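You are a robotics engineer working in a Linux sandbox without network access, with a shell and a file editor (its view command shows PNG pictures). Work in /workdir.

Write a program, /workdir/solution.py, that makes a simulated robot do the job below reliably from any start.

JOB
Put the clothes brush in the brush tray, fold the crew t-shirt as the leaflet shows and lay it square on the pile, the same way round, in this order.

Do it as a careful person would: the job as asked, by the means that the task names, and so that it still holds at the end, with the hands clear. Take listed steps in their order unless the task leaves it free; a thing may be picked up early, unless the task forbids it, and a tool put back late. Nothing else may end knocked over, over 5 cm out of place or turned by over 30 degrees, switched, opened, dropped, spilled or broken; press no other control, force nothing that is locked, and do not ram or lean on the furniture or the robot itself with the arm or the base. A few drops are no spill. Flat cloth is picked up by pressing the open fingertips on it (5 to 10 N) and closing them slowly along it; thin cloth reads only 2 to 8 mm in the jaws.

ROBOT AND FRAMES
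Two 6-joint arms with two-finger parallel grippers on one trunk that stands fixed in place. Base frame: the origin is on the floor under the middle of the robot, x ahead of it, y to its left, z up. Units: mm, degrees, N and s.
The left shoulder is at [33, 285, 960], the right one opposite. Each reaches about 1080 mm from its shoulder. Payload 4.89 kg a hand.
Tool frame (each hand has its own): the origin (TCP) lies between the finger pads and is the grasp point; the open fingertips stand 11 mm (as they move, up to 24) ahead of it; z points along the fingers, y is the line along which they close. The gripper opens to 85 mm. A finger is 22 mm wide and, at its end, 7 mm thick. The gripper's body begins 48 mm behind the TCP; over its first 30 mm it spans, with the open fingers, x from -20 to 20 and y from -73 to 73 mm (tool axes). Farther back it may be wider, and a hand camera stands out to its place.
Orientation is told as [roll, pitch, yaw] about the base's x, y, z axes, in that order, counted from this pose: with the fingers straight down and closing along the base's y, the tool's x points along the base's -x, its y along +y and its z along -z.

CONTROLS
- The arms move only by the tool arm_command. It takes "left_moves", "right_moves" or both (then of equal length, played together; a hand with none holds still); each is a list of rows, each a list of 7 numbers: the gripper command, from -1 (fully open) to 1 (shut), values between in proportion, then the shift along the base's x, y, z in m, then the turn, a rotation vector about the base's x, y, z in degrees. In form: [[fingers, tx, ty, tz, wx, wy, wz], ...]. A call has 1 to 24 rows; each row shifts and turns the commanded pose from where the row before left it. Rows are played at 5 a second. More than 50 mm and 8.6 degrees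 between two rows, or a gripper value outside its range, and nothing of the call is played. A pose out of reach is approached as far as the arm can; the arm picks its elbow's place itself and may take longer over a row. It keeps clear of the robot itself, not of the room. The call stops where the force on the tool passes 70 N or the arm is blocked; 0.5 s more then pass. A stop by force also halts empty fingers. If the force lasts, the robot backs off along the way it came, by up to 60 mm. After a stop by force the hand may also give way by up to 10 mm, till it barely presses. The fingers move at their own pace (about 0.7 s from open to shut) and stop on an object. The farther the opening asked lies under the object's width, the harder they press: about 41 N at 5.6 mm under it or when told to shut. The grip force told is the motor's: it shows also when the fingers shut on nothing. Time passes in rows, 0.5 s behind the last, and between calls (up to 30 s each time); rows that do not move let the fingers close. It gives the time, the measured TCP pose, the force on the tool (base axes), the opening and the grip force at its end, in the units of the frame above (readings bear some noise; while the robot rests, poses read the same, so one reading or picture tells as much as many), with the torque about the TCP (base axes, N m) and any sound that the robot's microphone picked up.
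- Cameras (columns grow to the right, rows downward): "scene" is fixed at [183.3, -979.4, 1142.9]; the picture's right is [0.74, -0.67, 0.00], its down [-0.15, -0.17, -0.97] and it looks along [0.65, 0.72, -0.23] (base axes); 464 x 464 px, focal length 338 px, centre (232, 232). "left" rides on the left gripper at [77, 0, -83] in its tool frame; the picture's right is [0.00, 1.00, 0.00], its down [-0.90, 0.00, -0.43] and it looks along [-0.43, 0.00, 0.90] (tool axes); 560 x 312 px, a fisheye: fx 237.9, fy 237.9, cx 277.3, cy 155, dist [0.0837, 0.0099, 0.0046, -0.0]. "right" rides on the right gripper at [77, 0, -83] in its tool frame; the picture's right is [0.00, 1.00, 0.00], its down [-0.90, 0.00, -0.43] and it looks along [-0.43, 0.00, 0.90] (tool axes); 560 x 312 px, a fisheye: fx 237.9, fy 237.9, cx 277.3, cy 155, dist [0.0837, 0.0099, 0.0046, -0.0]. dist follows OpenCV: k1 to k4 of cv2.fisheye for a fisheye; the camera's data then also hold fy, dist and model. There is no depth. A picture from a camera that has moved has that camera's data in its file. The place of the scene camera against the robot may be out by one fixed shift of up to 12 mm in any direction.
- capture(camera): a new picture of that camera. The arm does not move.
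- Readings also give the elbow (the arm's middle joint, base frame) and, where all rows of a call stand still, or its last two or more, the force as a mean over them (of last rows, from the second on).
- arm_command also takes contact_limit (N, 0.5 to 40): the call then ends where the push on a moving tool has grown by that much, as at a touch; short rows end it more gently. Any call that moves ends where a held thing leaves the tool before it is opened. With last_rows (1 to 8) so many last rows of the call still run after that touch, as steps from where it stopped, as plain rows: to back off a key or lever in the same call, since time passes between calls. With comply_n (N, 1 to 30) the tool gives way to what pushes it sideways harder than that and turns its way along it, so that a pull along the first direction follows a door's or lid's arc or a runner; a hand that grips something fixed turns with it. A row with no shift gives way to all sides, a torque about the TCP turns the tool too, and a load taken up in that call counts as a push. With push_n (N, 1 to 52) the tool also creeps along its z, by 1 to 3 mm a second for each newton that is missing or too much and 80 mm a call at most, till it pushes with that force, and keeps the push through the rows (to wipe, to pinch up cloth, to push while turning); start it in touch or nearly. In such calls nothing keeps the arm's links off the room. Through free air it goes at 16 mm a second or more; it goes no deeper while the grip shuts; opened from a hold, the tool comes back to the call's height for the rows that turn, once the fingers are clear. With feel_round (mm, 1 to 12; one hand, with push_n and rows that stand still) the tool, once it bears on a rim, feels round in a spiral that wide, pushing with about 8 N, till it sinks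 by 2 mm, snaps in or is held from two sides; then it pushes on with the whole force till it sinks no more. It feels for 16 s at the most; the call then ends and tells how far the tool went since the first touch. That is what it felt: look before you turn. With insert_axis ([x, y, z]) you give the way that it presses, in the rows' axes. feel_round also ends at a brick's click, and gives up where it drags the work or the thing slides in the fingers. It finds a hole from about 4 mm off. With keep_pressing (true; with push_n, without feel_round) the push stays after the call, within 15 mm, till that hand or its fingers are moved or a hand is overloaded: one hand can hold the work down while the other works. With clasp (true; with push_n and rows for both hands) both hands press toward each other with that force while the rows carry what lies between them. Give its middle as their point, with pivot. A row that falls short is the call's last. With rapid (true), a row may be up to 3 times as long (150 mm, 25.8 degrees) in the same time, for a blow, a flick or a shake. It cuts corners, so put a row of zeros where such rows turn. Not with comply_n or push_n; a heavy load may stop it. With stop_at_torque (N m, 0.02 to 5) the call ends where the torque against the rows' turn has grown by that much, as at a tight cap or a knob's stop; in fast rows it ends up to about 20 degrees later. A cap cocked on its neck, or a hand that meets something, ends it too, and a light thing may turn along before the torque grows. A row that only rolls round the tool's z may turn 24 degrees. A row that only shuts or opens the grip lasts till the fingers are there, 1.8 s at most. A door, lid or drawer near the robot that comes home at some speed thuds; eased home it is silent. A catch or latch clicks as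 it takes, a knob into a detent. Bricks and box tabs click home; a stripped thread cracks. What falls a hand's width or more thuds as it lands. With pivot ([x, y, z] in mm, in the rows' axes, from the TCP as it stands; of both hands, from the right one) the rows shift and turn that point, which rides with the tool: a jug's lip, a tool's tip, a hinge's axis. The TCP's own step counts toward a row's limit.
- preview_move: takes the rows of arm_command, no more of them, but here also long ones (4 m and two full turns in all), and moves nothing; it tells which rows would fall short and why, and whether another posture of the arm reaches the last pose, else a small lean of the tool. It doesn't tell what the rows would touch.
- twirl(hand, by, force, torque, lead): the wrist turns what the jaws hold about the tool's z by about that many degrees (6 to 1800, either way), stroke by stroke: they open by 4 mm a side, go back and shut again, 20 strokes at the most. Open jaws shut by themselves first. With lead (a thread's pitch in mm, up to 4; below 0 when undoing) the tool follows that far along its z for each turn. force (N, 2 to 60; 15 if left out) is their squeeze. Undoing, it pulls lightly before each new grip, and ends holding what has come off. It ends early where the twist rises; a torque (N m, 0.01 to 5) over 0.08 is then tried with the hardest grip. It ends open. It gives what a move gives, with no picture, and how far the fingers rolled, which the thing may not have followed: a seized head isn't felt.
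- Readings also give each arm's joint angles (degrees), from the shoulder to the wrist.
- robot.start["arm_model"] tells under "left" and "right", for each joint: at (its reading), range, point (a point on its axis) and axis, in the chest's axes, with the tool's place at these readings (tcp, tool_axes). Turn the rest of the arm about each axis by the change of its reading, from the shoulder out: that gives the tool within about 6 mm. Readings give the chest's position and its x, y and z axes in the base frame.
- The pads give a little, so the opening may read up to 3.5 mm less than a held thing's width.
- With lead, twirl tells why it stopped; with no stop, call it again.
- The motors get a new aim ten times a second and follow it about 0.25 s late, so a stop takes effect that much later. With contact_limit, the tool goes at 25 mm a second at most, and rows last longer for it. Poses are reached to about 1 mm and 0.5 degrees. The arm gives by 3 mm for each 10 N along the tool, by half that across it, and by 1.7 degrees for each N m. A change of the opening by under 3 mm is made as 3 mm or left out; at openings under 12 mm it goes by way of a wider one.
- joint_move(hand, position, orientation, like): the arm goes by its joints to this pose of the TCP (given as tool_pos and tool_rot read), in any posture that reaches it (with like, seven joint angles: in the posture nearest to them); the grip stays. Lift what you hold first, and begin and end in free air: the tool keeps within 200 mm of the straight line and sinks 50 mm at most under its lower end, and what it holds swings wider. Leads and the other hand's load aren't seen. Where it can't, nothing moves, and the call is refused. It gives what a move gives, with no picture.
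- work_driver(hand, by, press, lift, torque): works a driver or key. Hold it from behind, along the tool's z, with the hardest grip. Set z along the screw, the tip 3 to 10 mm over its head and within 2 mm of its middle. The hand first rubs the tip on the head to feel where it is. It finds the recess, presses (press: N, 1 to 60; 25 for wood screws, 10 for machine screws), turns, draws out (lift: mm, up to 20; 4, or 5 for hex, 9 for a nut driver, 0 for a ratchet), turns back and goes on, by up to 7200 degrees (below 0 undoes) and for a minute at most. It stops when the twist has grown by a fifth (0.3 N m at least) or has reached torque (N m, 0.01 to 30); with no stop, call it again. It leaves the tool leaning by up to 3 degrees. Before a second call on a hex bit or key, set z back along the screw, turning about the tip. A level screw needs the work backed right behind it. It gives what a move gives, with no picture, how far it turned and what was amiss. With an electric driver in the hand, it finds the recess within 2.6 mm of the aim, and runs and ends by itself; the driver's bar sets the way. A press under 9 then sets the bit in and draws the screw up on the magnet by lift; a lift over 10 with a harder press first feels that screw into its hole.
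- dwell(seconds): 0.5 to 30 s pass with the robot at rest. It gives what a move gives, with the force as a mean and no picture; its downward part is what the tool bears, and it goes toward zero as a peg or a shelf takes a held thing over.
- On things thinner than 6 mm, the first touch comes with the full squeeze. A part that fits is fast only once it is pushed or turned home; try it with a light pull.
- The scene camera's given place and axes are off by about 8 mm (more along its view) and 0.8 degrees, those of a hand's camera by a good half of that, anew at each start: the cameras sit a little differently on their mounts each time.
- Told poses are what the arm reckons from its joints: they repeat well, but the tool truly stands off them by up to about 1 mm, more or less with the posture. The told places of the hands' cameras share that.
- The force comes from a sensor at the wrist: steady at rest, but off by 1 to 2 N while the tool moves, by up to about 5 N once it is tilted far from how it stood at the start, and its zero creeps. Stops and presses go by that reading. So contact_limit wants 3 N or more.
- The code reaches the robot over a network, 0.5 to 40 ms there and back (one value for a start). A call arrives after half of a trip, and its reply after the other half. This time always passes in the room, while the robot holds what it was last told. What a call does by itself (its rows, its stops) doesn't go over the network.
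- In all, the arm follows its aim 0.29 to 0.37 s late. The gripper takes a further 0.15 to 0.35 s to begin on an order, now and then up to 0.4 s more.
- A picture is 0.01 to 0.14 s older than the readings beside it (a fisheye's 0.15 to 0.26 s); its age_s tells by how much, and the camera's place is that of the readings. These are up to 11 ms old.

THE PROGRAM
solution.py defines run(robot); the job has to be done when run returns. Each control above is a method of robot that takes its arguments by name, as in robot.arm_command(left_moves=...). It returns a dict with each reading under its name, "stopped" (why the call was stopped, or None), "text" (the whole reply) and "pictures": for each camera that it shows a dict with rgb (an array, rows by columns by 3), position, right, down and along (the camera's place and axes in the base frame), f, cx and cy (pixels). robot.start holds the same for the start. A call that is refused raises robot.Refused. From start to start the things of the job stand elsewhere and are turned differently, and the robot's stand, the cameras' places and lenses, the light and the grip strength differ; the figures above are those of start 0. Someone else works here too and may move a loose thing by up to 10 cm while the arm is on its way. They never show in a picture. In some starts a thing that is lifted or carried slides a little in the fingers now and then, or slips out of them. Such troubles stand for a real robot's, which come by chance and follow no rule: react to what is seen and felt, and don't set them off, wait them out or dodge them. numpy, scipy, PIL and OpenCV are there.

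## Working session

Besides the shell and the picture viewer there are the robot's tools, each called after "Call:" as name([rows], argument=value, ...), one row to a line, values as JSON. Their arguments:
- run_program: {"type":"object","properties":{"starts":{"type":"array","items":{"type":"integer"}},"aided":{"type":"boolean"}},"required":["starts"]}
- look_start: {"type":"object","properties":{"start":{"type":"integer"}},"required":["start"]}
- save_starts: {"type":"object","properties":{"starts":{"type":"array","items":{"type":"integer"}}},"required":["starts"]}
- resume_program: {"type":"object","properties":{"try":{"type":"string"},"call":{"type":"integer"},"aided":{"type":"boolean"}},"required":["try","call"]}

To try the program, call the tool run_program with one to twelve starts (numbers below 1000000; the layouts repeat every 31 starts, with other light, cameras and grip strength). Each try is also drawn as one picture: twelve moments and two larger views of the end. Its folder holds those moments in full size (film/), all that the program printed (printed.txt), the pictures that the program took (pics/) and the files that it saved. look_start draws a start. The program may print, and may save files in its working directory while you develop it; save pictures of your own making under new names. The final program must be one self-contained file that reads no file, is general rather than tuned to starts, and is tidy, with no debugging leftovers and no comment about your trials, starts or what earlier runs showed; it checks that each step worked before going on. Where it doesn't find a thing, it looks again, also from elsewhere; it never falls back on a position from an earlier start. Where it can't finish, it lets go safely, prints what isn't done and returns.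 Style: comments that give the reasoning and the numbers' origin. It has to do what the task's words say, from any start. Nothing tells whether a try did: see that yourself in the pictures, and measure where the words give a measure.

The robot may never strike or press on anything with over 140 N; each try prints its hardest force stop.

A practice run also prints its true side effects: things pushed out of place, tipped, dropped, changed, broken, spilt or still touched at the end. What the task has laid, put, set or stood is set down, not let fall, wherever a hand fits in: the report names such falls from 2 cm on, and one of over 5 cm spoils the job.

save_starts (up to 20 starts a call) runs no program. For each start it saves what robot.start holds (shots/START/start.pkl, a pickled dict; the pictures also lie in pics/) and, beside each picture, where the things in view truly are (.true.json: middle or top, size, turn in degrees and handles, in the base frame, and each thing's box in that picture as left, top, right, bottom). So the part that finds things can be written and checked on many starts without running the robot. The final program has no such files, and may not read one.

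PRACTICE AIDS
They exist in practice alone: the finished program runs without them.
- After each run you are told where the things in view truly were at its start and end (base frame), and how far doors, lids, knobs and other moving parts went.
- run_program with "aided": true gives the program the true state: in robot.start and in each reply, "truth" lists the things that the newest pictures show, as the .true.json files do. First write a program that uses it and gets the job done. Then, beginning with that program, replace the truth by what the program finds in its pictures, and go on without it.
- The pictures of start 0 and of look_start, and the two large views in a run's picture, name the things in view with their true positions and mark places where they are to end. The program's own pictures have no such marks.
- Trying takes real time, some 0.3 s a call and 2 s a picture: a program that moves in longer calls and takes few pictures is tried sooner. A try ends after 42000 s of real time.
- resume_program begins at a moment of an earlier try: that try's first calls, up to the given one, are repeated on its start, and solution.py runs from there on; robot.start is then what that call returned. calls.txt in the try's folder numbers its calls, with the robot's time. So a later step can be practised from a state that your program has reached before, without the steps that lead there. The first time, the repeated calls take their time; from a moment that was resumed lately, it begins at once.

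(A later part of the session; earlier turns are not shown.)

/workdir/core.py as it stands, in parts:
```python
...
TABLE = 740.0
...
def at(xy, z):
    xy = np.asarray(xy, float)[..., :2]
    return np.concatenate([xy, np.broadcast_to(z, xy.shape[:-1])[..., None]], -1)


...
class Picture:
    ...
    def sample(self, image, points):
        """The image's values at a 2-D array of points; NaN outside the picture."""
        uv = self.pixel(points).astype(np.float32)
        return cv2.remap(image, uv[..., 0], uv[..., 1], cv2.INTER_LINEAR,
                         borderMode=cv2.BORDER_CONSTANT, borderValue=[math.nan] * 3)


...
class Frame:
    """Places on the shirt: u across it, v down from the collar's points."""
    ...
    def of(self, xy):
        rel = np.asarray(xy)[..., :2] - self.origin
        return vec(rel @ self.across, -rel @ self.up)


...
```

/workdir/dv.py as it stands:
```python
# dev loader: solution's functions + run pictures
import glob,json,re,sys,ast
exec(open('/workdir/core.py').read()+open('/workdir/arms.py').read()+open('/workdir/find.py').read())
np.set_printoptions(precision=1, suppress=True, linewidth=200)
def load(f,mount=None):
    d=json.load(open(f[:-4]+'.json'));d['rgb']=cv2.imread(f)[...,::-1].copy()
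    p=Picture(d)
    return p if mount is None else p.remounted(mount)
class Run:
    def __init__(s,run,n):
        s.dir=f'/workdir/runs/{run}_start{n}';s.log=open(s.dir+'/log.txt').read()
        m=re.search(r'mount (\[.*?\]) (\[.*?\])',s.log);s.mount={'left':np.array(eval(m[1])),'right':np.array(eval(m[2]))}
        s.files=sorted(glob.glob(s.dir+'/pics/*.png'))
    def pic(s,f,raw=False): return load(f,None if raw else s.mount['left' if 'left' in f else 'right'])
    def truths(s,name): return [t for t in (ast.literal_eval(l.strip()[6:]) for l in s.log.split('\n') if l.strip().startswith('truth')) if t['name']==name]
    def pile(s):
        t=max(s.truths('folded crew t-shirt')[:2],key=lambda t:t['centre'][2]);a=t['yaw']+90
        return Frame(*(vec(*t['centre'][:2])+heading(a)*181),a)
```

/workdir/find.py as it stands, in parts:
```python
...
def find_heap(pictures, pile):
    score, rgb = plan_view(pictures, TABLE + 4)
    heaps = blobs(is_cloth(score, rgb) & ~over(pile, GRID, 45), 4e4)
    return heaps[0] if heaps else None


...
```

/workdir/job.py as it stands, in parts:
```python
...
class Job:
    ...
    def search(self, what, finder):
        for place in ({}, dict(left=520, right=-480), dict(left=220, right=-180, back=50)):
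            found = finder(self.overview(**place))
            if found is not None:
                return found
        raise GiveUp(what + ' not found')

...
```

View /workdir/runs/008_start25/film.png

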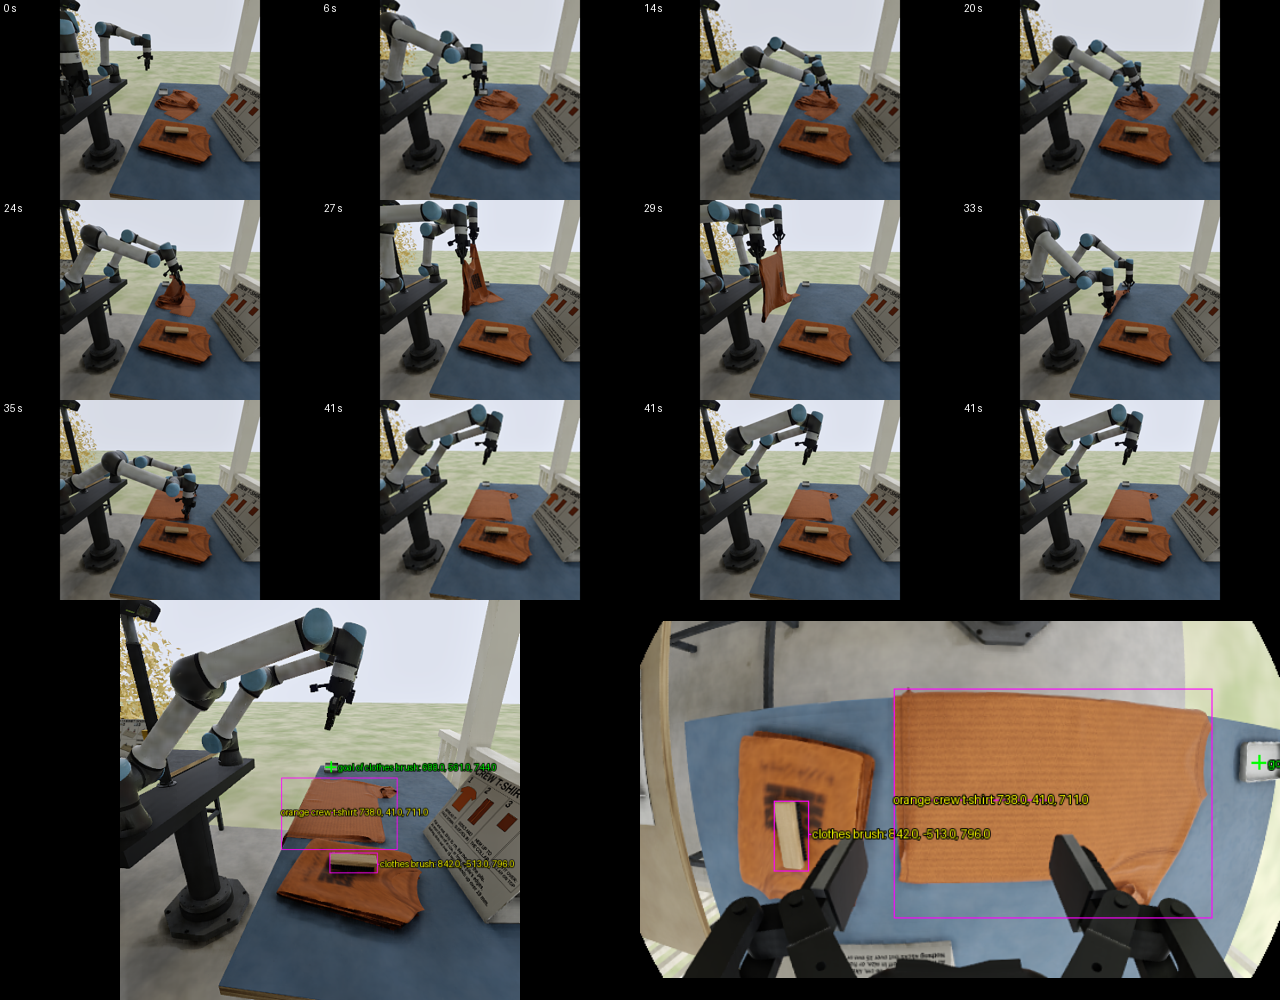

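```bash
cd /workdir; grep -n "def run" -A75 runs/008_start25/solution.py | head -130; ls runs/021_start835 runs/021_start835/pics | tr '\n' ' '; cat runs/021_start835/log.txt | cut -c1-260 | head -120
```

```text
120:def run(robot):
121-    b=Bot(robot);T=things(robot.start)
122-    V={0:1,7:2,18:3,25:4,4:5,9:6,19:7,20:8}[variant()%31];print('variant',V)
123-    o=A(*T['orange crew t-shirt']['centre'])-A(845,15,749);dy=o[1]
124-    t=T['brush tray'];c=np.array(t['centre'][:2]);a=math.radians(t['yaw']);v=np.array([-math.sin(a),math.cos(a)]);w=c+v*88
125-    b.go(left=([*w,820],tool(t['yaw']),G(28)),right=([700,-300,950],tool(0),G(40)))
126-    b.go(left=([*w,773],None,None),step=25)
127-    b.shut(['left'])
128-    b.go(left=([w[0],650+dy,775],None,None),step=45)
129-    b.go(left=(None,None,G(28)))
130-    b.go(left=([w[0],650+dy,860],None,G(40)))
131-    hemA=(A(757,68,777),tool(0));hemB=(A(935,-85,789),tool(0,25,20))
132-    tipR=(A(868,-290,763),tool(0));tipL=(A(832,352,763),tool(0))
133-    shL=(A(1000,205,763),tool(0,20,0));shR=(A(955,-165,763.5),tool(0,20,0))
134-    # left, right, span, left y, extra reach of left / right, yaws
135-    L,R,D,yr0,el,er,yl,yr={1:(hemA,tipR,520,-150,0,110,90,-90),2:(shL,hemB,630,-290,0,70,60,-30),3:(hemA,shR,590,-270,20,0,90,-90),
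136-       4:(tipL,hemB,520,-290,110,0,90,-30),5:(tipL,tipR,740,-330,0,0,0,0),6:(hemA,tipR,520,-150,0,110,90,-90),7:(shL,hemB,630,-290,0,70,60,-30),
137-       8:(shL,shR,350,-150,0,0,0,0)}[V]
138-    L=(L[0]+o,L[1]);R=(R[0]+o,R[1]);yr0+=dy
139-    up=A(0,0,50)
140-    b.go(left=(L[0]+up+A(0,60,20),L[1],None),right=(R[0]+up+A(0,0,20),R[1],None))
141-    if R[0][2]>780:
142-        b.go(right=(R[0],None,None),step=30);b.shut(['right']);b.rep('R')
143-        b.go(right=(R[0]+A(-60,-40,70),None,None),left=(L[0]+up/2,None,None));b.go(left=(L[0],None,None),step=12);b.rep('down');b.shut(['left'])
144-    else:
145-        b.go(left=(L[0]+up,None,None),right=(R[0]+up/2,None,None))
146-        b.go(left=(L[0],None,None),right=(R[0],None,None),n=2);b.rep('down')
147-        b.shut(HANDS)
148-    b.rep('shut');b.snap('left','right')
149-    k=0 if V in(5,8) else 1
150-    b.go(left=(L[0]+A(-60,40*k,170),None,None),right=(R[0]+A(-80,-60*k,190),None,None));b.rep('lift')
151-    b.snap('left','right','scene')
152-    b.go(left=([600,yr0+D-60,1150+el],tool(yl/2),None),right=([600,yr0+20,1150+er],tool(yr/2),None));b.rep('up');b.snap('scene')
153-    b.go(left=([450,yr0+D,1150+el],tool(yl),None),right=([450,yr0,1150+er],tool(yr),None),step=30);b.rep('hang');b.snap('left','right','scene')
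154-    b.path([dict(left=([510+el*.3,yr0+D,800+el],None,None),right=([510+er*.3,yr0,800+er],None,None)),
155-            dict(left=([640+el,yr0+D,805],None,None),right=([640+er,yr0,805],None,None))]);b.rep('edge');b.snap('scene')
156-    X=(1020 if V!=8 else 1000)-max(el,er)
157-    pl,pr=A(X+el,yr0+D,775),A(X+er,yr0,775)
158-    b.go(left=(pl,lean('left',pl,yl),None),right=(pr,lean('right',pr,yr),None),step=35);b.rep('far');b.snap('scene')
159-    if V==6:   # straight into the first side fold
160-        b.path([dict(left=(pl+A(-60,0,70),None,None),right=(pr+A(-130,0,170),tool(yr),None)),dict(left=(pl+A(-170,0,10),tool(yl,-20),None),right=(pr+A(-420,0,10),tool(yr,-20),None))],step=35);b.rep('fold');b.snap('scene')
161-    if V==7:
162-        b.path([dict(right=(pr+A(-80,0,60),tool(yr),None)),dict(right=(pr+A(-160,0,10),tool(yr,-20),None))],step=30);b.rep('fold');b.snap('scene')
163-    b.go(left=(b.pos('left')+A(0,0,3),None,G(45)),right=(b.pos('right')+A(0,0,3),None,G(45)));b.rep('open')
164-    b.go(left=(b.pos('left')+A(-10,10,90),None,None),right=(b.pos('right')+A(-10,-10,90),None,None));b.rep('let go')
165-    b.go(left=([740,260+dy,1130],tool(0,-15),-1),right=([740,-200,1130],tool(0,-15),-1));b.rep('look')
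166-    b.snap('left','right','scene')
runs/021_start835: calls.txt film film.png log.txt pics printed.txt solution.py  runs/021_start835/pics: 000_left.json 000_left.png 000_right.json 000_right.png 000_scene.json 000_scene.png 002_left.json 002_left.png 003_right.json 003_right.png 006_left.json 006_left.png 007_right.json 007_right.png 009_left.json 009_left.png 010_right.json 010_right.png 012_left.json 012_left.png 013_right.json 013_right.png 016_left.json 016_left.png 017_right.json 017_right.png 019_left.json 019_left.png 020_right.json 020_right.png 024_right.json 024_right.png 037_left.json 037_left.png 038_right.json 038_right.png 043_left.json 043_left.png 051_left.json 051_left.png 053_left.json 053_left.png 062_left.json 062_left.png 072_left.json 072_left.png 075_left.json 075_left.png 076_right.json 076_right.png 078_right.json 078_right.png 080_left.json 080_left.png 081_right.json 081_right.png 084_left.json 084_left.png 085_right.json 085_right.png 091_left.json 091_left.png 092_right.json 092_right.png 095_left.json 095_left.png 096_right.json 096_right.png 097_scene.json 097_scene.png 105_right.json 105_right.png 106_scene.json 106_scene.png 111_right.json 111_right.png 112_scene.json 112_scene.png 114_left.json 114_left.png 115_scene.json 115_scene.png 118_left.json 118_left.png 119_right.json 119_right.png 120_scene.json 120_scene.png 123_right.json 123_right.png 126_left.json 126_left.png 127_right.json 127_right.png 131_left.json 131_left.png 132_right.json 132_right.png 133_scene.json 133_scene.png 135_left.json 135_left.png 136_right.json 136_right.png 137_scene.json 137_scene.png 140_left.json 140_left.png 141_right.json 141_right.png 142_scene.json 142_scene.png 151_left.json 151_left.png 152_right.json 152_right.png 153_scene.json 153_scene.png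 156_left.json 156_left.png 157_right.json 157_right.png 161_left.json 161_left.png 162_right.json 162_right.png 166_left.json 166_left.png 167_right.json 167_right.png 168_scene.json 168_scene.png 172_left.json 172_left.png 173_right.json 173_right.png 174_scene.json 174_scene.png 177_left.json 177_left.png 178_right.json 178_right.png 179_scene.json 179_scene.png 183_left.json 183_left.png 184_right.json 184_right.png 185_scene.json 185_scene.png 188_right.json 188_right.png 196_right.json 196_right.png 200_left.json 200_left.png 201_right.json 201_right.png 203_left.json 203_left.png 204_right.json 204_right.png 207_left.json 207_left.png 208_right.json 208_right.png 209_scene.json 209_scene.png 212_scene.json 212_scene.png 215_left.json 215_left.png 216_right.json 216_right.png 217_scene.json 217_scene.png 223_right.json 223_right.png 224_scene.json 224_scene.png 226_right.json 226_right.png 228_right.json 228_right.png 230_right.json 230_right.png 232_right.json 232_right.png 240_scene.json 240_scene.png 244_scene.json 244_scene.png 248_scene.json 248_scene.png 252_right.json 252_right.png 254_right.json 254_right.png 256_right.json 256_right.png 258_right.json 258_right.png 266_right.json 266_right.png 267_scene.json 267_scene.png 269_left.json 269_left.png 278_left.json 278_left.png 280_left.json 280_left.png 281_right.json 281_right.png {'hang': (65, 10), 'pat': True}
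mount [0.31, 0.08, 0.17, -4.42, 0.37, -2.83] [-0.3, -0.15, 0.41, 1.58, 1.84, 6.4] table 600.0 698.0
brush [ 825.6 -477.1  812. ] 11.309932708740234
   truth {'name': 'clothes brush', 'centre': [827.0, -479.0, 796.0], 'size': [42.0, 130.0, 33.0], 'yaw': -78.0, 'tilt': 0, 'foot_top_z': [779.0, 812.0]}
brush grip t=24.1 real=85 l:[ 560.3  560.6 1080.1] F[-0.2, -0.5, 0.4] gap 85.1/0.1 r:[ 827.2 -478.2  788. ] F[-0.2, -0.2, 0.5] gap 42.1/40.3 
   !off [27. 24. 21. 18. 14. 11.  8.  5.  2.  1.  4.  8. 11. 14.] stopped in row 12 (right hand): the force on the tool changed by as much as was asked; the commanded pose now lies on the row's line, as far along as the tool got t: 31.4 left_tool_pos: [560.4, 
brush down t=31.4 real=108 l:[ 560.4  560.6 1080.1] F[-0.9, -0.7, 0.7] gap 85.1/0.1 r:[ 692.1 -237.7  748.8] F[-0.1, 0.2, 1.4] gap 42.1/40.7 stopped in row 12 (right hand): the force on the tool changed by as much as was asked; the commanded pose now lies on t
brush [ 691.2 -240.8  775. ] 0.0
   truth {'name': 'clothes brush', 'centre': [692.0, -238.0, 756.0], 'size': [42.0, 130.0, 33.0], 'yaw': -90.0, 'tilt': 0, 'foot_top_z': [740.0, 773.0]}
brush grip t=51.4 real=164 l:[ 690.2 -235.2  750.9] F[-0.6, -0.3, 1.1] gap 42.1/40.5 r:[ 560.3 -620.6 1079.5] F[0.0, 0.1, 0.6] gap 85.1/0.0 
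tray [695.9 279.6] 101.14288997650146
   !off [23. 20. 17. 14. 11.  8.  5.  2.  2.  5.  8. 11. 14. 18.] stopped in row 11 (left hand): the force on the tool changed by as much as was asked; the commanded pose now lies on the row's line, as far along as the tool got t: 64.6 left_tool_pos: [698.9, 2
brush down t=64.6 real=212 l:[698.9 270.8 756.5] F[-0.6, -0.8, 0.5] gap 42.1/40.5 r:[ 560.3 -620.5 1079.5] F[-0.5, 0.1, 0.2] gap 85.1/0.0 stopped in row 11 (left hand): the force on the tool changed by as much as was asked; the commanded pose now lies on the r
tray [690.4 277. ] 100.30484580993652 [187. 100.] brush (array([702.6, 270.4, 775. ]), -78.69006729125977)
   truth {'name': 'clothes brush', 'centre': [701.0, 270.0, 760.0], 'size': [42.0, 130.0, 33.0], 'yaw': -169.0, 'tilt': 0, 'foot_top_z': [744.0, 777.0]}
   truth {'name': 'brush tray', 'centre': [689.0, 275.0, 751.0], 'size': [95.0, 180.0, 22.0], 'yaw': 10.0, 'tilt': 0, 'foot_top_z': [740.0, 762.0]}
tray grip t=75.8 real=239 l:[673.6 366.  749.9] F[-0.8, 0.0, 1.7] gap 2.8/35.8 r:[ 560.4 -620.7 1079.4] F[-0.6, -0.3, 0.1] gap 85.1/0.0 
tray [714. 648.] 180.0 [186.  95.] brush (array([724.2, 655.3, 775. ]), -1.3019485473632812)
   truth {'name': 'clothes brush', 'centre': [722.0, 654.0, 760.0], 'size': [42.0, 130.0, 33.0], 'yaw': -91.0, 'tilt': 0, 'foot_top_z': [744.0, 777.0]}
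   truth {'name': 'brush tray', 'centre': [713.0, 647.0, 751.0], 'size': [95.0, 180.0, 22.0], 'yaw': 90.0, 'tilt': 0, 'foot_top_z': [740.0, 762.0]}
  fit_pile [1015.8 -488.9    0.3  141.3  141.7 -140.2 -142.6  366.9  363.3] 0.93
  fit_pile [1019.2 -488.5    1.1  140.3  138.5 -139.8 -138.4  365.3  360.7] 0.95
pile [ 838.2 -491.9] 1.097628290323436
   truth {'name': 'folded crew t-shirt', 'centre': [838.0, -491.0, 769.0], 'size': [286.0, 372.0, 20.0], 'yaw': -88.0, 'tilt': 0, 'foot_top_z': [760.0, 779.0]}
   truth {'name': 'folded crew t-shirt', 'centre': [844.0, -487.0, 749.0], 'size': [286.0, 372.0, 20.0], 'yaw': -91.0, 'tilt': 0, 'foot_top_z': [736.0, 762.0]}
necks [(array([1051.5,  110.7]), np.float64(1.1)), (array([1052.4,  108. ]), np.float64(1.3))]
  press t=99.8 real=343 l:[982.4 256.8 745.2] F[-0.9, -1.2, 2.8] gap 40.5/0.3 r:[942.8 -34.7 767.9] F[0.1, -0.4, 0.3] gap 40.5/0.0 
  press t=100.8 real=376 l:[982.3 256.6 745. ] F[-0.8, -0.9, 4.7] gap 40.5/0.4 r:[942.6 -34.8 767.8] F[0.1, -0.6, 0.9] gap 40.5/0.0 
  press t=101.7 real=408 l:[982.5 256.6 744.8] F[-1.1, -0.5, 6.3] gap 40.7/0.6 r:[942.6 -34.8 767.9] F[-0.2, -0.5, 0.5] gap 40.5/0.1 
  shut t=104.8 real=593 l:[982.2 256.6 746.7] F[-1.5, -1.0, 6.2] gap 3.7/11.1 r:[942.2 -34.8 768.9] F[0.1, -0.8, 0.9] gap 2.8/40.4 
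  pinched t=105.9 real=665 l:[981.9 256.8 756.6] F[-0.6, -0.8, 0.3] gap 3.7/10.9 r:[942.2 -34.5 782.7] F[-0.1, -0.3, 0.0] gap 2.8/40.7 
   truth {'name': 'orange crew t-shirt', 'centre': [847.0, 66.0, 750.0], 'corners': [[875.0, -265.0, 742.0], [1038.0, 194.0, 755.0], [827.0, 421.0, 742.0], [646.0, -47.0, 741.0]], 'top_z': 817.0, 'own_corners': [[925.0, -37.0, 787.0], [772.0, 133.0, 766.0], [8
up t=109.5 real=835 l:[ 599.9  395.1 1126.8] F[-0.2, -1.0, 0.4] gap 3.7/10.0 r:[ 600.6 -130.4 1188.1] F[-0.3, 0.3, -0.9] gap 2.8/40.7 
hang span 585.0 tension 1.0 t=111.5 real=903 l:[ 450.2  435.2 1126.8] F[-0.8, -1.0, -0.9] gap 3.7/10.3 r:[ 450.7 -149.4 1188.6] F[-0.2, 1.0, -0.5] gap 2.8/40.5 
hang span 595.0 tension 1.1 t=112.4 real=933 l:[ 450.   445.1 1126.7] F[-0.6, -1.5, -0.2] gap 3.7/9.8 r:[ 451.  -149.5 1188.7] F[-0.2, 0.6, -0.3] gap 2.8/40.9 
hang span 605.0 tension 1.2 t=113.3 real=961 l:[ 449.9  454.6 1126.4] F[-0.9, -1.3, -0.7] gap 3.7/11.0 r:[ 451.  -149.4 1188.7] F[0.0, 1.2, -0.3] gap 2.8/40.7 
hang span 615.0 tension 1.9 t=114.2 real=988 l:[ 449.8  464.8 1127.1] F[-0.6, -2.6, -0.4] gap 3.7/10.9 r:[ 450.9 -149.3 1188.7] F[0.0, 1.1, -0.6] gap 2.8/40.4 
hang span 625.0 tension 2.3 t=115.1 real=1016 l:[ 450.1  474.5 1126.6] F[-0.7, -2.4, 0.1] gap 3.7/10.3 r:[ 451.  -149.1 1188.7] F[-0.1, 2.2, -0.6] gap 2.8/41.2 
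   truth {'name': 'orange crew t-shirt', 'centre': [457.0, 197.0, 952.0], 'corners': [[453.0, -159.0, 1168.0], [492.0, -157.0, 1053.0], [446.0, 528.0, 908.0], [446.0, 528.0, 908.0]], 'top_z': 1211.0, 'own_corners': [[438.0, -143.0, 1200.0], [473.0, -144.0, 728
edge t=118.5 real=1140 l:[639.4 474.5 780.5] F[-1.0, -2.6, -0.3] gap 3.7/11.6 r:[ 702.1 -149.9  781.4] F[-1.8, 3.2, -0.2] gap 2.8/40.2 
far t=122.1 real=1313 l:[1117.7  474.   760.5] F[-2.1, -3.8, 1.6] gap 3.7/10.3 r:[1049.4 -149.8  757.9] F[0.4, 1.2, -0.4] gap 2.8/40.7 
  before letting go t=124.2 real=1426 l:[1118.1  474.1  760.2] F[-2.3, -4.0, 2.2] gap 3.7/10.5 r:[ 905.2 -118.3  761.7] F[1.9, 1.3, 0.2] gap 2.3/40.5 
   truth {'name': 'orange crew t-shirt', 'centre': [900.0, 234.0, 746.0], 'corners': [[983.0, -151.0, 755.0], [1133.0, 491.0, 743.0], [619.0, 482.0, 742.0], [628.0, -73.0, 752.0]], 'top_z': 786.0, 'own_corners': [[895.0, -107.0, 768.0], [628.0, -73.0, 752.0], 
  before letting go t=126.8 real=1573 l:[1118.2  474.7  760.5] F[-1.8, -1.6, 1.9] gap 3.7/10.5 r:[ 838.3 -112.5  831. ] F[0.4, -1.3, -0.3] gap 23.7/0.0 
   truth {'name': 'orange crew t-shirt', 'centre': [904.0, 241.0, 745.0], 'corners': [[991.0, -143.0, 748.0], [1135.0, 492.0, 744.0], [622.0, 486.0, 742.0], [634.0, -68.0, 751.0]], 'top_z': 771.0, 'own_corners': [[889.0, -117.0, 759.0], [634.0, -68.0, 751.0], 
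  guess [ 989.1  565.2   78.   140.   140.  -248.   677.     0.     0. ]
  FIT   [1005.3  552.2   78.1  144.8  138.1 -238.3  685.3    9.3   -2.7] seen 0.95 good 0.85
  measured t=131.9 real=1674 l:[ 690.2  507.8 1194. ] F[-0.7, -0.2, 0.9] gap 85.1/0.0 r:[ 690.   -22.2 1194.2] F[-0.4, -0.3, 0.6] gap 85.1/0.2 
   truth {'name': 'orange crew t-shirt', 'centre': [904.0, 241.0, 745.0], 'corners': [[991.0, -143.0, 748.0], [1132.0, 494.0, 757.0], [622.0, 486.0, 742.0], [634.0, -68.0, 751.0]], 'top_z': 771.0, 'own_corners': [[889.0, -117.0, 760.0], [634.0, -68.0, 751.0], 
== fold_near_side
  rim [610.  482.2] deep 38
  rim [634.1 -51.3] deep 30
  near -140.29911687581324 -147.00276305449745
  rim right [-1.6 -1.3 -1.2]
  press t=137.7 real=1706 l:[627.7 479.7 740.7] F[-0.3, -1.1, 2.5] gap 39.6/0.4 r:[645.  -53.4 740.6] F[-1.0, -0.4, 3.6] gap 40.5/0.7 
  press t=138.6 real=1744 l:[627.5 480.  740.4] F[-0.6, -1.2, 7.4] gap 40.0/1.3 r:[645.1 -53.5 740.2] F[-1.3, -0.7, 6.5] gap 40.5/0.8 
  shut t=140.3 real=1825 l:[628.7 480.  742.4] F[1.3, -0.6, 7.2] gap 2.3/41.5 r:[646.  -53.3 742.8] F[1.5, 0.3, 6.4] gap 2.3/41.0 
  pinched t=141.4 real=1877 l:[627.5 479.8 753.3] F[-0.5, -0.8, -0.1] gap 2.3/40.9 r:[644.7 -53.4 753.5] F[-0.2, 0.2, 0.4] gap 2.3/41.2 
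   truth {'name': 'orange crew t-shirt', 'centre': [893.0, 242.0, 745.0], 'corners': [[977.0, -143.0, 748.0], [1121.0, 495.0, 756.0], [634.0, 498.0, 743.0], [638.0, -72.0, 745.0]], 'top_z': 773.0, 'own_corners': [[875.0, -114.0, 760.0], [642.0, -66.0, 769.0], 
  before letting go t=145.3 real=2044 l:[1013.1  393.4  764. ] F[-1.0, -0.7, 0.3] gap 2.3/40.3 r:[771.4 -81.  763.2] F[-0.1, 0.4, 0.2] gap 2.3/40.9 
   truth {'name': 'orange crew t-shirt', 'centre': [933.0, 233.0, 747.0], 'corners': [[977.0, -143.0, 748.0], [1121.0, 495.0, 756.0], [861.0, 548.0, 745.0], [711.0, -89.0, 755.0]], 'top_z': 783.0, 'own_corners': [[875.0, -114.0, 759.0], [774.0, -95.0, 778.0], 
  guess [1005.3  552.2   78.1  144.8  138.1 -140.3 -147.   685.3  685.3]
  FIT   [1000.9  546.2   77.3  140.   137.  -144.  -150.8  677.9  684.6] seen 0.99 good 0.93
  measured t=151.6 real=2144 l:[ 689.5  494.1 1193.5] F[0.0, -0.4, 0.4] gap 85.1/0.0 r:[ 690.2  -35.1 1193.6] F[-0.2, -0.4, 0.1] gap 85.1/0.1 
   truth {'name': 'orange crew t-shirt', 'centre': [934.0, 232.0, 747.0], 'corners': [[977.0, -143.0, 748.0], [1121.0, 495.0, 756.0], [861.0, 548.0, 745.0], [710.0, -88.0, 755.0]], 'top_z': 771.0, 'own_corners': [[875.0, -114.0, 759.0], [784.0, -102.0, 757.0],
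== draw_near
  press t=157.4 real=2179 l:[862.8 491.1 745.1] F[-0.3, -1.1, 4.9] gap 30.4/0.0 r:[734.7 -49.4 745.3] F[-1.4, 0.4, 6.6] gap 29.9/0.0 
  guess [ 760.   555.    90.6  140.   137.  -144.  -150.8  677.9  684.6]
  FIT   [ 769.2  555.9   90.3  137.   138.2 -146.9 -152.   678.6  684.7] seen 0.99 good 0.94
  measured t=164.8 real=2391 l:[ 689.8  495.9 1193.5] F[-0.7, -1.0, 0.5] gap 85.1/0.1 r:[ 689.5  -46.1 1193.4] F[-0.4, -0.2, -0.5] gap 85.1/0.1 
   truth {'name': 'orange crew t-shirt', 'centre': [774.0, 234.0, 746.0], 'corners': [[623.0, -128.0, 753.0], [902.0, -123.0, 748.0], [897.0, 533.0, 755.0], [627.0, 524.0, 748.0]], 'top_z': 771.0, 'own_corners': [[796.0, -118.0, 759.0], [701.0, -125.0, 757.0],
== fold_hem
  lean 24 30
  rim left [-0.3 -0.2  0.1]
  rim right [-0.1 -0.3 -0.3]
  press t=171.7 real=2439 l:[ 886.7 -112.4  747. ] F[-1.0, -1.2, 2.4] gap 29.9/0.1 r:[ 644.  -121.9  747.8] F[0.4, -1.0, 2.1] gap 30.4/0.1 
  press t=172.6 real=2491 l:[ 886.6 -112.5  746.5] F[-0.9, -0.9, 4.6] gap 29.9/0.5 r:[ 644.  -121.9  747.7] F[0.1, -0.7, 7.2] gap 30.4/0.2 
  press t=173.5 real=2562 l:[ 887.  -112.3  746.6] F[-1.0, -0.7, 6.4] gap 29.9/0.2 r:[ 643.9 -121.9  747.7] F[-0.1, -0.9, 7.5] gap 30.4/1.0 
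  shut t=175.2 real=2707 l:[ 887.4 -111.5  748.3] F[-1.1, 1.1, 6.9] gap 3.7/40.6 r:[ 643.6 -121.3  748.2] F[-0.4, 0.2, 4.3] gap 2.3/41.0 
  pinched t=176.3 real=2801 l:[ 887.  -112.4  758.1] F[-0.5, -0.4, 0.1] gap 3.7/40.6 r:[ 643.6 -121.9  760.5] F[0.2, -0.8, 0.1] gap 2.3/40.3 
   truth {'name': 'orange crew t-shirt', 'centre': [775.0, 223.0, 747.0], 'corners': [[626.0, -123.0, 766.0], [899.0, -114.0, 761.0], [900.0, 522.0, 755.0], [632.0, 517.0, 748.0]], 'top_z': 773.0, 'own_corners': [[799.0, -128.0, 765.0], [701.0, -134.0, 767.0],
  held {'left': array([113.7, 654.4]), 'right': array([-128.5,  660.4])} free 293.4311308479794 slide 71.9069093667211
apex t=181.2 real=3299 l:[ 886.1  121.9 1027.1] F[-1.3, -1.4, 0.6] gap 3.7/41.2 r:[ 643.6  117.  1026.9] F[0.4, -1.4, -0.3] gap 2.3/40.8 
  collar [769.6 484. ] 90.32891261405311 [775.5 497.   91.2] 0.84
   truth {'name': 'orange crew t-shirt', 'centre': [781.0, 229.0, 799.0], 'corners': [[634.0, 92.0, 763.0], [922.0, 118.0, 775.0], [903.0, 477.0, 751.0], [633.0, 461.0, 749.0]], 'top_z': 1042.0, 'own_corners': [[803.0, 168.0, 1026.0], [699.0, 128.0, 1035.0], [
  before letting go t=187.3 real=3850 l:[892.9 427.  772. ] F[-1.5, -1.5, 1.3] gap 3.2/41.4 r:[648.  425.5 769.9] F[0.0, -1.7, 0.3] gap 2.3/41.0 
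   truth {'name': 'orange crew t-shirt', 'centre': [783.0, 300.0, 751.0], 'corners': [[634.0, 148.0, 753.0], [921.0, 160.0, 763.0], [911.0, 476.0, 753.0], [633.0, 465.0, 747.0]], 'top_z': 784.0, 'own_corners': [[805.0, 437.0, 747.0], [675.0, 437.0, 747.0], [83
  guess [ 775.5  497.    91.2  137.   137.6 -146.9 -149.4  360.   360. ]
  FIT   [ 775.6  501.2   91.9  138.4  149.7 -149.9 -155.1  355.7  361.8] seen 0.97 good 0.94
  measured t=194.2 real=4047 l:[ 689.7  437.4 1195.3] F[-0.9, 0.0, 0.4] gap 85.1/0.0 r:[ 687.7 -104.2 1193.4] F[-0.5, 0.4, 0.0] gap 85.1/0.1 
   truth {'name': 'orange crew t-shirt', 'centre': [783.0, 300.0, 751.0], 'corners': [[636.0, 146.0, 766.0], [919.0, 158.0, 776.0], [911.0, 476.0, 753.0], [632.0, 464.0, 746.0]], 'top_z': 783.0, 'own_corners': [[806.0, 437.0, 745.0], [678.0, 437.0, 748.0], [83
== bring_pile
goal [797.  -69.8]
  fit_pile [1019.  -488.3    1.2  140.3  138.3 -139.7 -138.3  364.7  360.6] 0.94
pile [ 838.1 -492. ] 1.1667871855873677
   truth {'name': 'folded crew t-shirt', 'centre': [838.0, -491.0, 769.0], 'size': [286.0, 372.0, 20.0], 'yaw': -88.0, 'tilt': 0, 'foot_top_z': [760.0, 779.0]}
   truth {'name': 'folded crew t-shirt', 'centre': [844.0, -487.0, 749.0], 'size': [286.0, 372.0, 20.0], 'yaw': -91.0, 'tilt': 0, 'foot_top_z': [736.0, 762.0]}
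  stroke side 90 slant 0.05 aside 10 way [-41.1 421.6] spin 3.8
  pushed t=208.2 real=4097 l:[ 559.4  560.2 1079.9] F[-0.4, -0.3, -0.2] gap 85.1/0.0 r:[ 805.7 -218.3  731.6] F[0.0, -1.5, 0.2] gap 85.1/0.5 
  fit_pile [ 971.6  -51.9    6.8  140.8  137.4 -140.3 -137.6  364.2  365.2] 0.81
pile [791.9 -73.4] 6.804343650870213
   truth {'name': 'folded crew t-shirt', 'centre': [794.0, -72.0, 769.0], 'size': [286.0, 372.0, 20.0], 'yaw': -83.0, 'tilt': 0, 'foot_top_z': [760.0, 779.0]}
   truth {'name': 'folded crew t-shirt', 'centre': [796.0, -63.0, 749.0], 'size': [286.0, 372.0, 20.0], 'yaw': -85.0, 'tilt': 0, 'foot_top_z': [736.0, 762.0]}
== turn_over
  lean 0 22
  rim left [-3.1 -2.9 -2.8]
  rim right [-2.1 -2.4 -2.7]
  press t=218.7 real=4267 l:[871.9 161.4 746.9] F[-0.7, 0.1, 5.6] gap 40.7/0.7 r:[695.1 147.9 747.3] F[-1.4, -1.5, 5.4] gap 40.7/0.6 
  shut t=220.4 real=4436 l:[872.1 160.8 750.5] F[-0.6, -0.6, 10.2] gap 6.4/40.5 r:[695.5 148.7 751.5] F[-0.2, -0.1, 8.7] gap 6.9/40.8 
  pinched t=221.5 real=4520 l:[871.2 161.5 759.8] F[-0.1, 0.4, 1.7] gap 5.3/40.9 r:[694.8 147.7 759.6] F[-0.1, 0.5, 0.1] gap 6.4/40.8 
   truth {'name': 'orange crew t-shirt', 'centre': [783.0, 293.0, 750.0], 'corners': [[636.0, 139.0, 757.0], [921.0, 157.0, 754.0], [908.0, 474.0, 753.0], [628.0, 457.0, 747.0]], 'top_z': 778.0, 'own_corners': [[808.0, 430.0, 746.0], [674.0, 429.0, 749.0], [82
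  held {'left': array([ 87.1, 323.6]), 'right': array([-87.8, 328.6])}
over the pile t=228.0 real=4843 l:[ 975.8   36.4 1147.8] F[-1.7, -1.3, 0.5] gap 4.4/41.2 r:[ 994.1 -139.1 1149.7] F[-0.3, 0.2, -1.4] gap 5.5/40.4 
   truth {'name': 'orange crew t-shirt', 'centre': [1002.0, -43.0, 997.0], 'corners': [[1001.0, -199.0, 1150.0], [1055.0, -175.0, 849.0], [1032.0, 100.0, 841.0], [941.0, 76.0, 867.0]], 'top_z': 1162.0, 'own_corners': [[992.0, 19.0, 850.0], [1014.0, -127.0, 846
  before letting go t=232.5 real=5110 l:[608.   -7.6 796.8] F[0.9, -1.8, 4.2] gap 4.8/40.2 r:[ 621.8 -182.9  792.5] F[2.4, -0.6, 2.6] gap 5.5/40.4 
   truth {'name': 'orange crew t-shirt', 'centre': [765.0, -74.0, 794.0], 'corners': [[622.0, -242.0, 800.0], [960.0, -196.0, 787.0], [923.0, 86.0, 783.0], [595.0, 28.0, 805.0]], 'top_z': 826.0, 'own_corners': [[892.0, 12.0, 791.0], [908.0, -147.0, 782.0], [84
  fit_stack [ 975.3  -49.6    7.3  157.2  155.4 -153.  -140.5  372.4  365.2] 0.77
print [802.6 -78.3] 5.804343650870213 match 0.85
   truth {'name': 'clothes brush', 'centre': [722.0, 654.0, 760.0], 'size': [42.0, 130.0, 33.0], 'yaw': -91.0, 'tilt': 0, 'foot_top_z': [744.0, 777.0]}
   truth {'name': 'crew tray', 'top': [713.0, 647.0, 744.0], 'size': [89.0, 174.0], 'yaw': 90.0}
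```

```bash
cd /workdir; cat > q2.py <<'E'
from dv import *
import sys
outs=[]
for n in (835,765,802):
    R=Run('021',n)
    L=open(R.dir+'/calls.txt').read()
    m=re.search(r'necks \[\(array\(\[(.*?)\]\), np.float64\((.*?)\)',R.log);o=[float(x) for x in m[1].split(',')];neck=Frame(*o,float(m[2]))
    # pictures at eye height 1080
    fs=[f for f in R.files if 'scene' not in f and abs(json.load(open(f[:-4]+'.json'))['position'][2]-1080)<6]
    print(n,fs)
    pics=[R.pic(f) for f in fs[:2]]
    u,v=np.meshgrid(np.arange(-360,200,1.),np.arange(-30,330,1.))
    im=np.nan_to_num(pics[0].sample(pics[0].rgb,at(neck(u,v),TABLE+4)))
    im=np.uint8(np.clip(im*1.2,0,255))[...,::-1].copy()
    heap=find_heap(pics[:1],R.pile());uu,vv=neck.of(heap);i=uu.argmin();print('leftmost',uu[i],vv[i], vv[uu<uu.min()+3].mean())
    cv2.circle(im,(int(uu[i]+360),int(vv[i]+30)),3,(0,255,0),1)
    outs.append(cv2.resize(im[:, :420],None,fx=1.4,fy=1.4))
cv2.imwrite('v/a.png',np.hstack(outs))
E
python q2.py
```

```text
835 ['/workdir/runs/021_start835/pics/084_left.png', '/workdir/runs/021_start835/pics/085_right.png', '/workdir/runs/021_start835/pics/173_right.png']
leftmost -313.9559718683484 239.51698839163964 227.40124903848343
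765 ['/workdir/runs/021_start765/pics/081_left.png']
leftmost -313.95789161258836 239.61696996285173 227.49611129172226
802 ['/workdir/runs/021_start802/pics/000_left.png', '/workdir/runs/021_start802/pics/082_left.png']
leftmost -259.57617499110233 132.6450503297753 132.66948284285365
```

View /workdir/v/a.png

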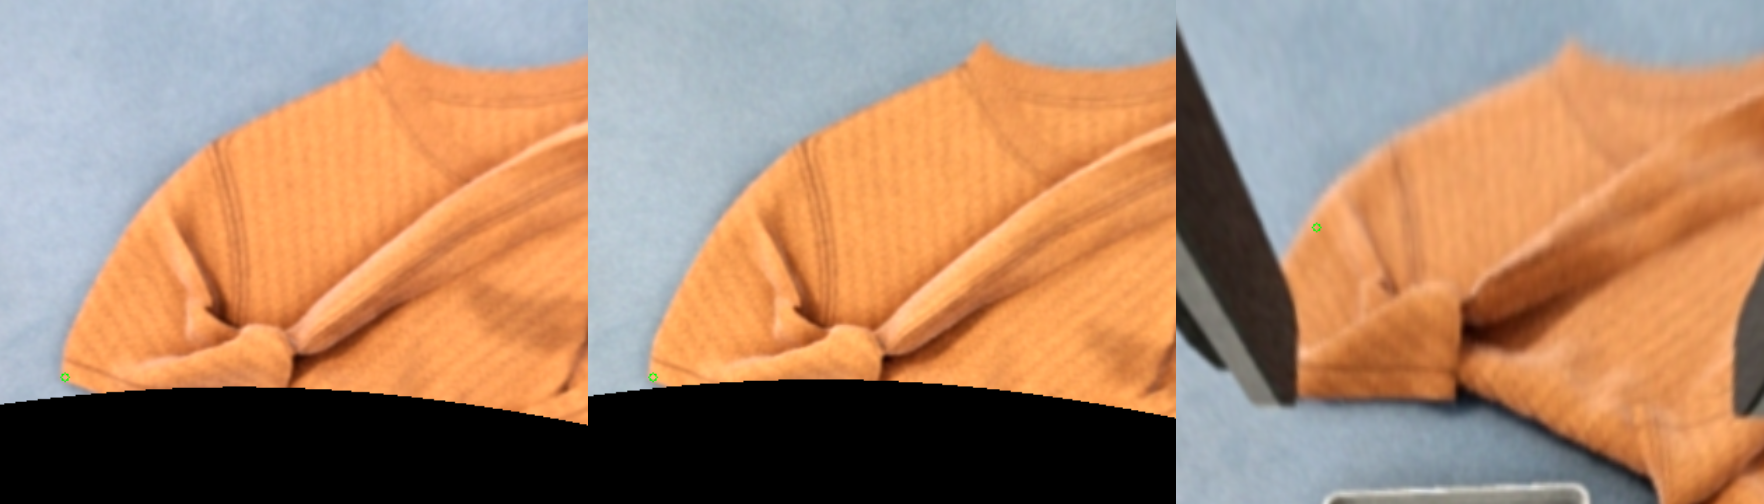

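```bash
cd /workdir; cat > q2.py <<'E'
from dv import *
import sys
outs=[]
for n in (835,765,802,468,566,600,700,733):
    R=Run('021',n)
    m=re.search(r'necks \[\(array\(\[(.*?)\]\), np.float64\((.*?)\)',R.log);o=[float(x) for x in m[1].split(',')];neck=Frame(*o,float(m[2]))
    fs=[f for f in R.files if 'left' in f and '000_' not in f and abs(json.load(open(f[:-4]+'.json'))['position'][2]-1080)<6]
    i=R.files.index(fs[0]); f=[g for g in R.files[:i] if 'left' in g][-1]
    pics=[R.pic(f),R.pic([g for g in R.files[:i] if 'right' in g][-1])]
    u,v=np.meshgrid(np.arange(-360,-100,1.),np.arange(30,330,1.))
    im=np.nan_to_num(pics[0].sample(pics[0].rgb,at(neck(u,v),TABLE+4)))
    im=np.uint8(np.clip(im*1.2,0,255))[...,::-1].copy()
    heap=find_heap(pics,R.pile());uu,vv=neck.of(heap);i=(uu-0.45*vv).argmin();print(n,neck.origin,neck.angle,'tip',uu[i],vv[i])
    cv2.circle(im,(int(uu[i]+360),int(vv[i]-30)),3,(0,255,0),1)
    outs.append(cv2.resize(im,None,fx=1.5,fy=1.5))
cv2.imwrite('v/a.png',np.vstack([np.hstack(outs[:4]),np.hstack(outs[4:])]))
E
python q2.py; ls runs/008_start25/pics
```

```text
835 [1051.5  110.7] 1.1 tip -311.9179455593057 237.55575185219573
765 [1049.6  258.7] 1.1 tip -313.8811018429896 235.61770711436515
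802 [1100.5  209.5] 1.3 tip -313.9222733674519 235.4385403535513
468 [1052.9  161.1] 1.5 tip -313.2055676755966 236.7823734508278
566 [1053.  259.] 1.2 tip -312.06356269820003 238.51694454714655
600 [1053.2  256.5] 0.8 tip -314.8373141267001 236.82726961540047
700 [1052.6   60.3] 1.2 tip -310.7554708417294 238.14425741960488
733 [1052.8  111.1] 1.3 tip -312.37486605975295 237.7742480887099
000_left.json
000_left.png
000_right.json
000_right.png
000_scene.json
000_scene.png
016_left.json
016_left.png
017_right.json
017_right.png
019_left.json
019_left.png
020_right.json
020_right.png
021_scene.json
021_scene.png
023_scene.json
023_scene.png
025_left.json
025_left.png
026_right.json
026_right.png
027_scene.json
027_scene.png
030_scene.json
030_scene.png
032_scene.json
032_scene.png
037_left.json
037_left.png
038_right.json
038_right.png
039_scene.json
039_scene.png
```

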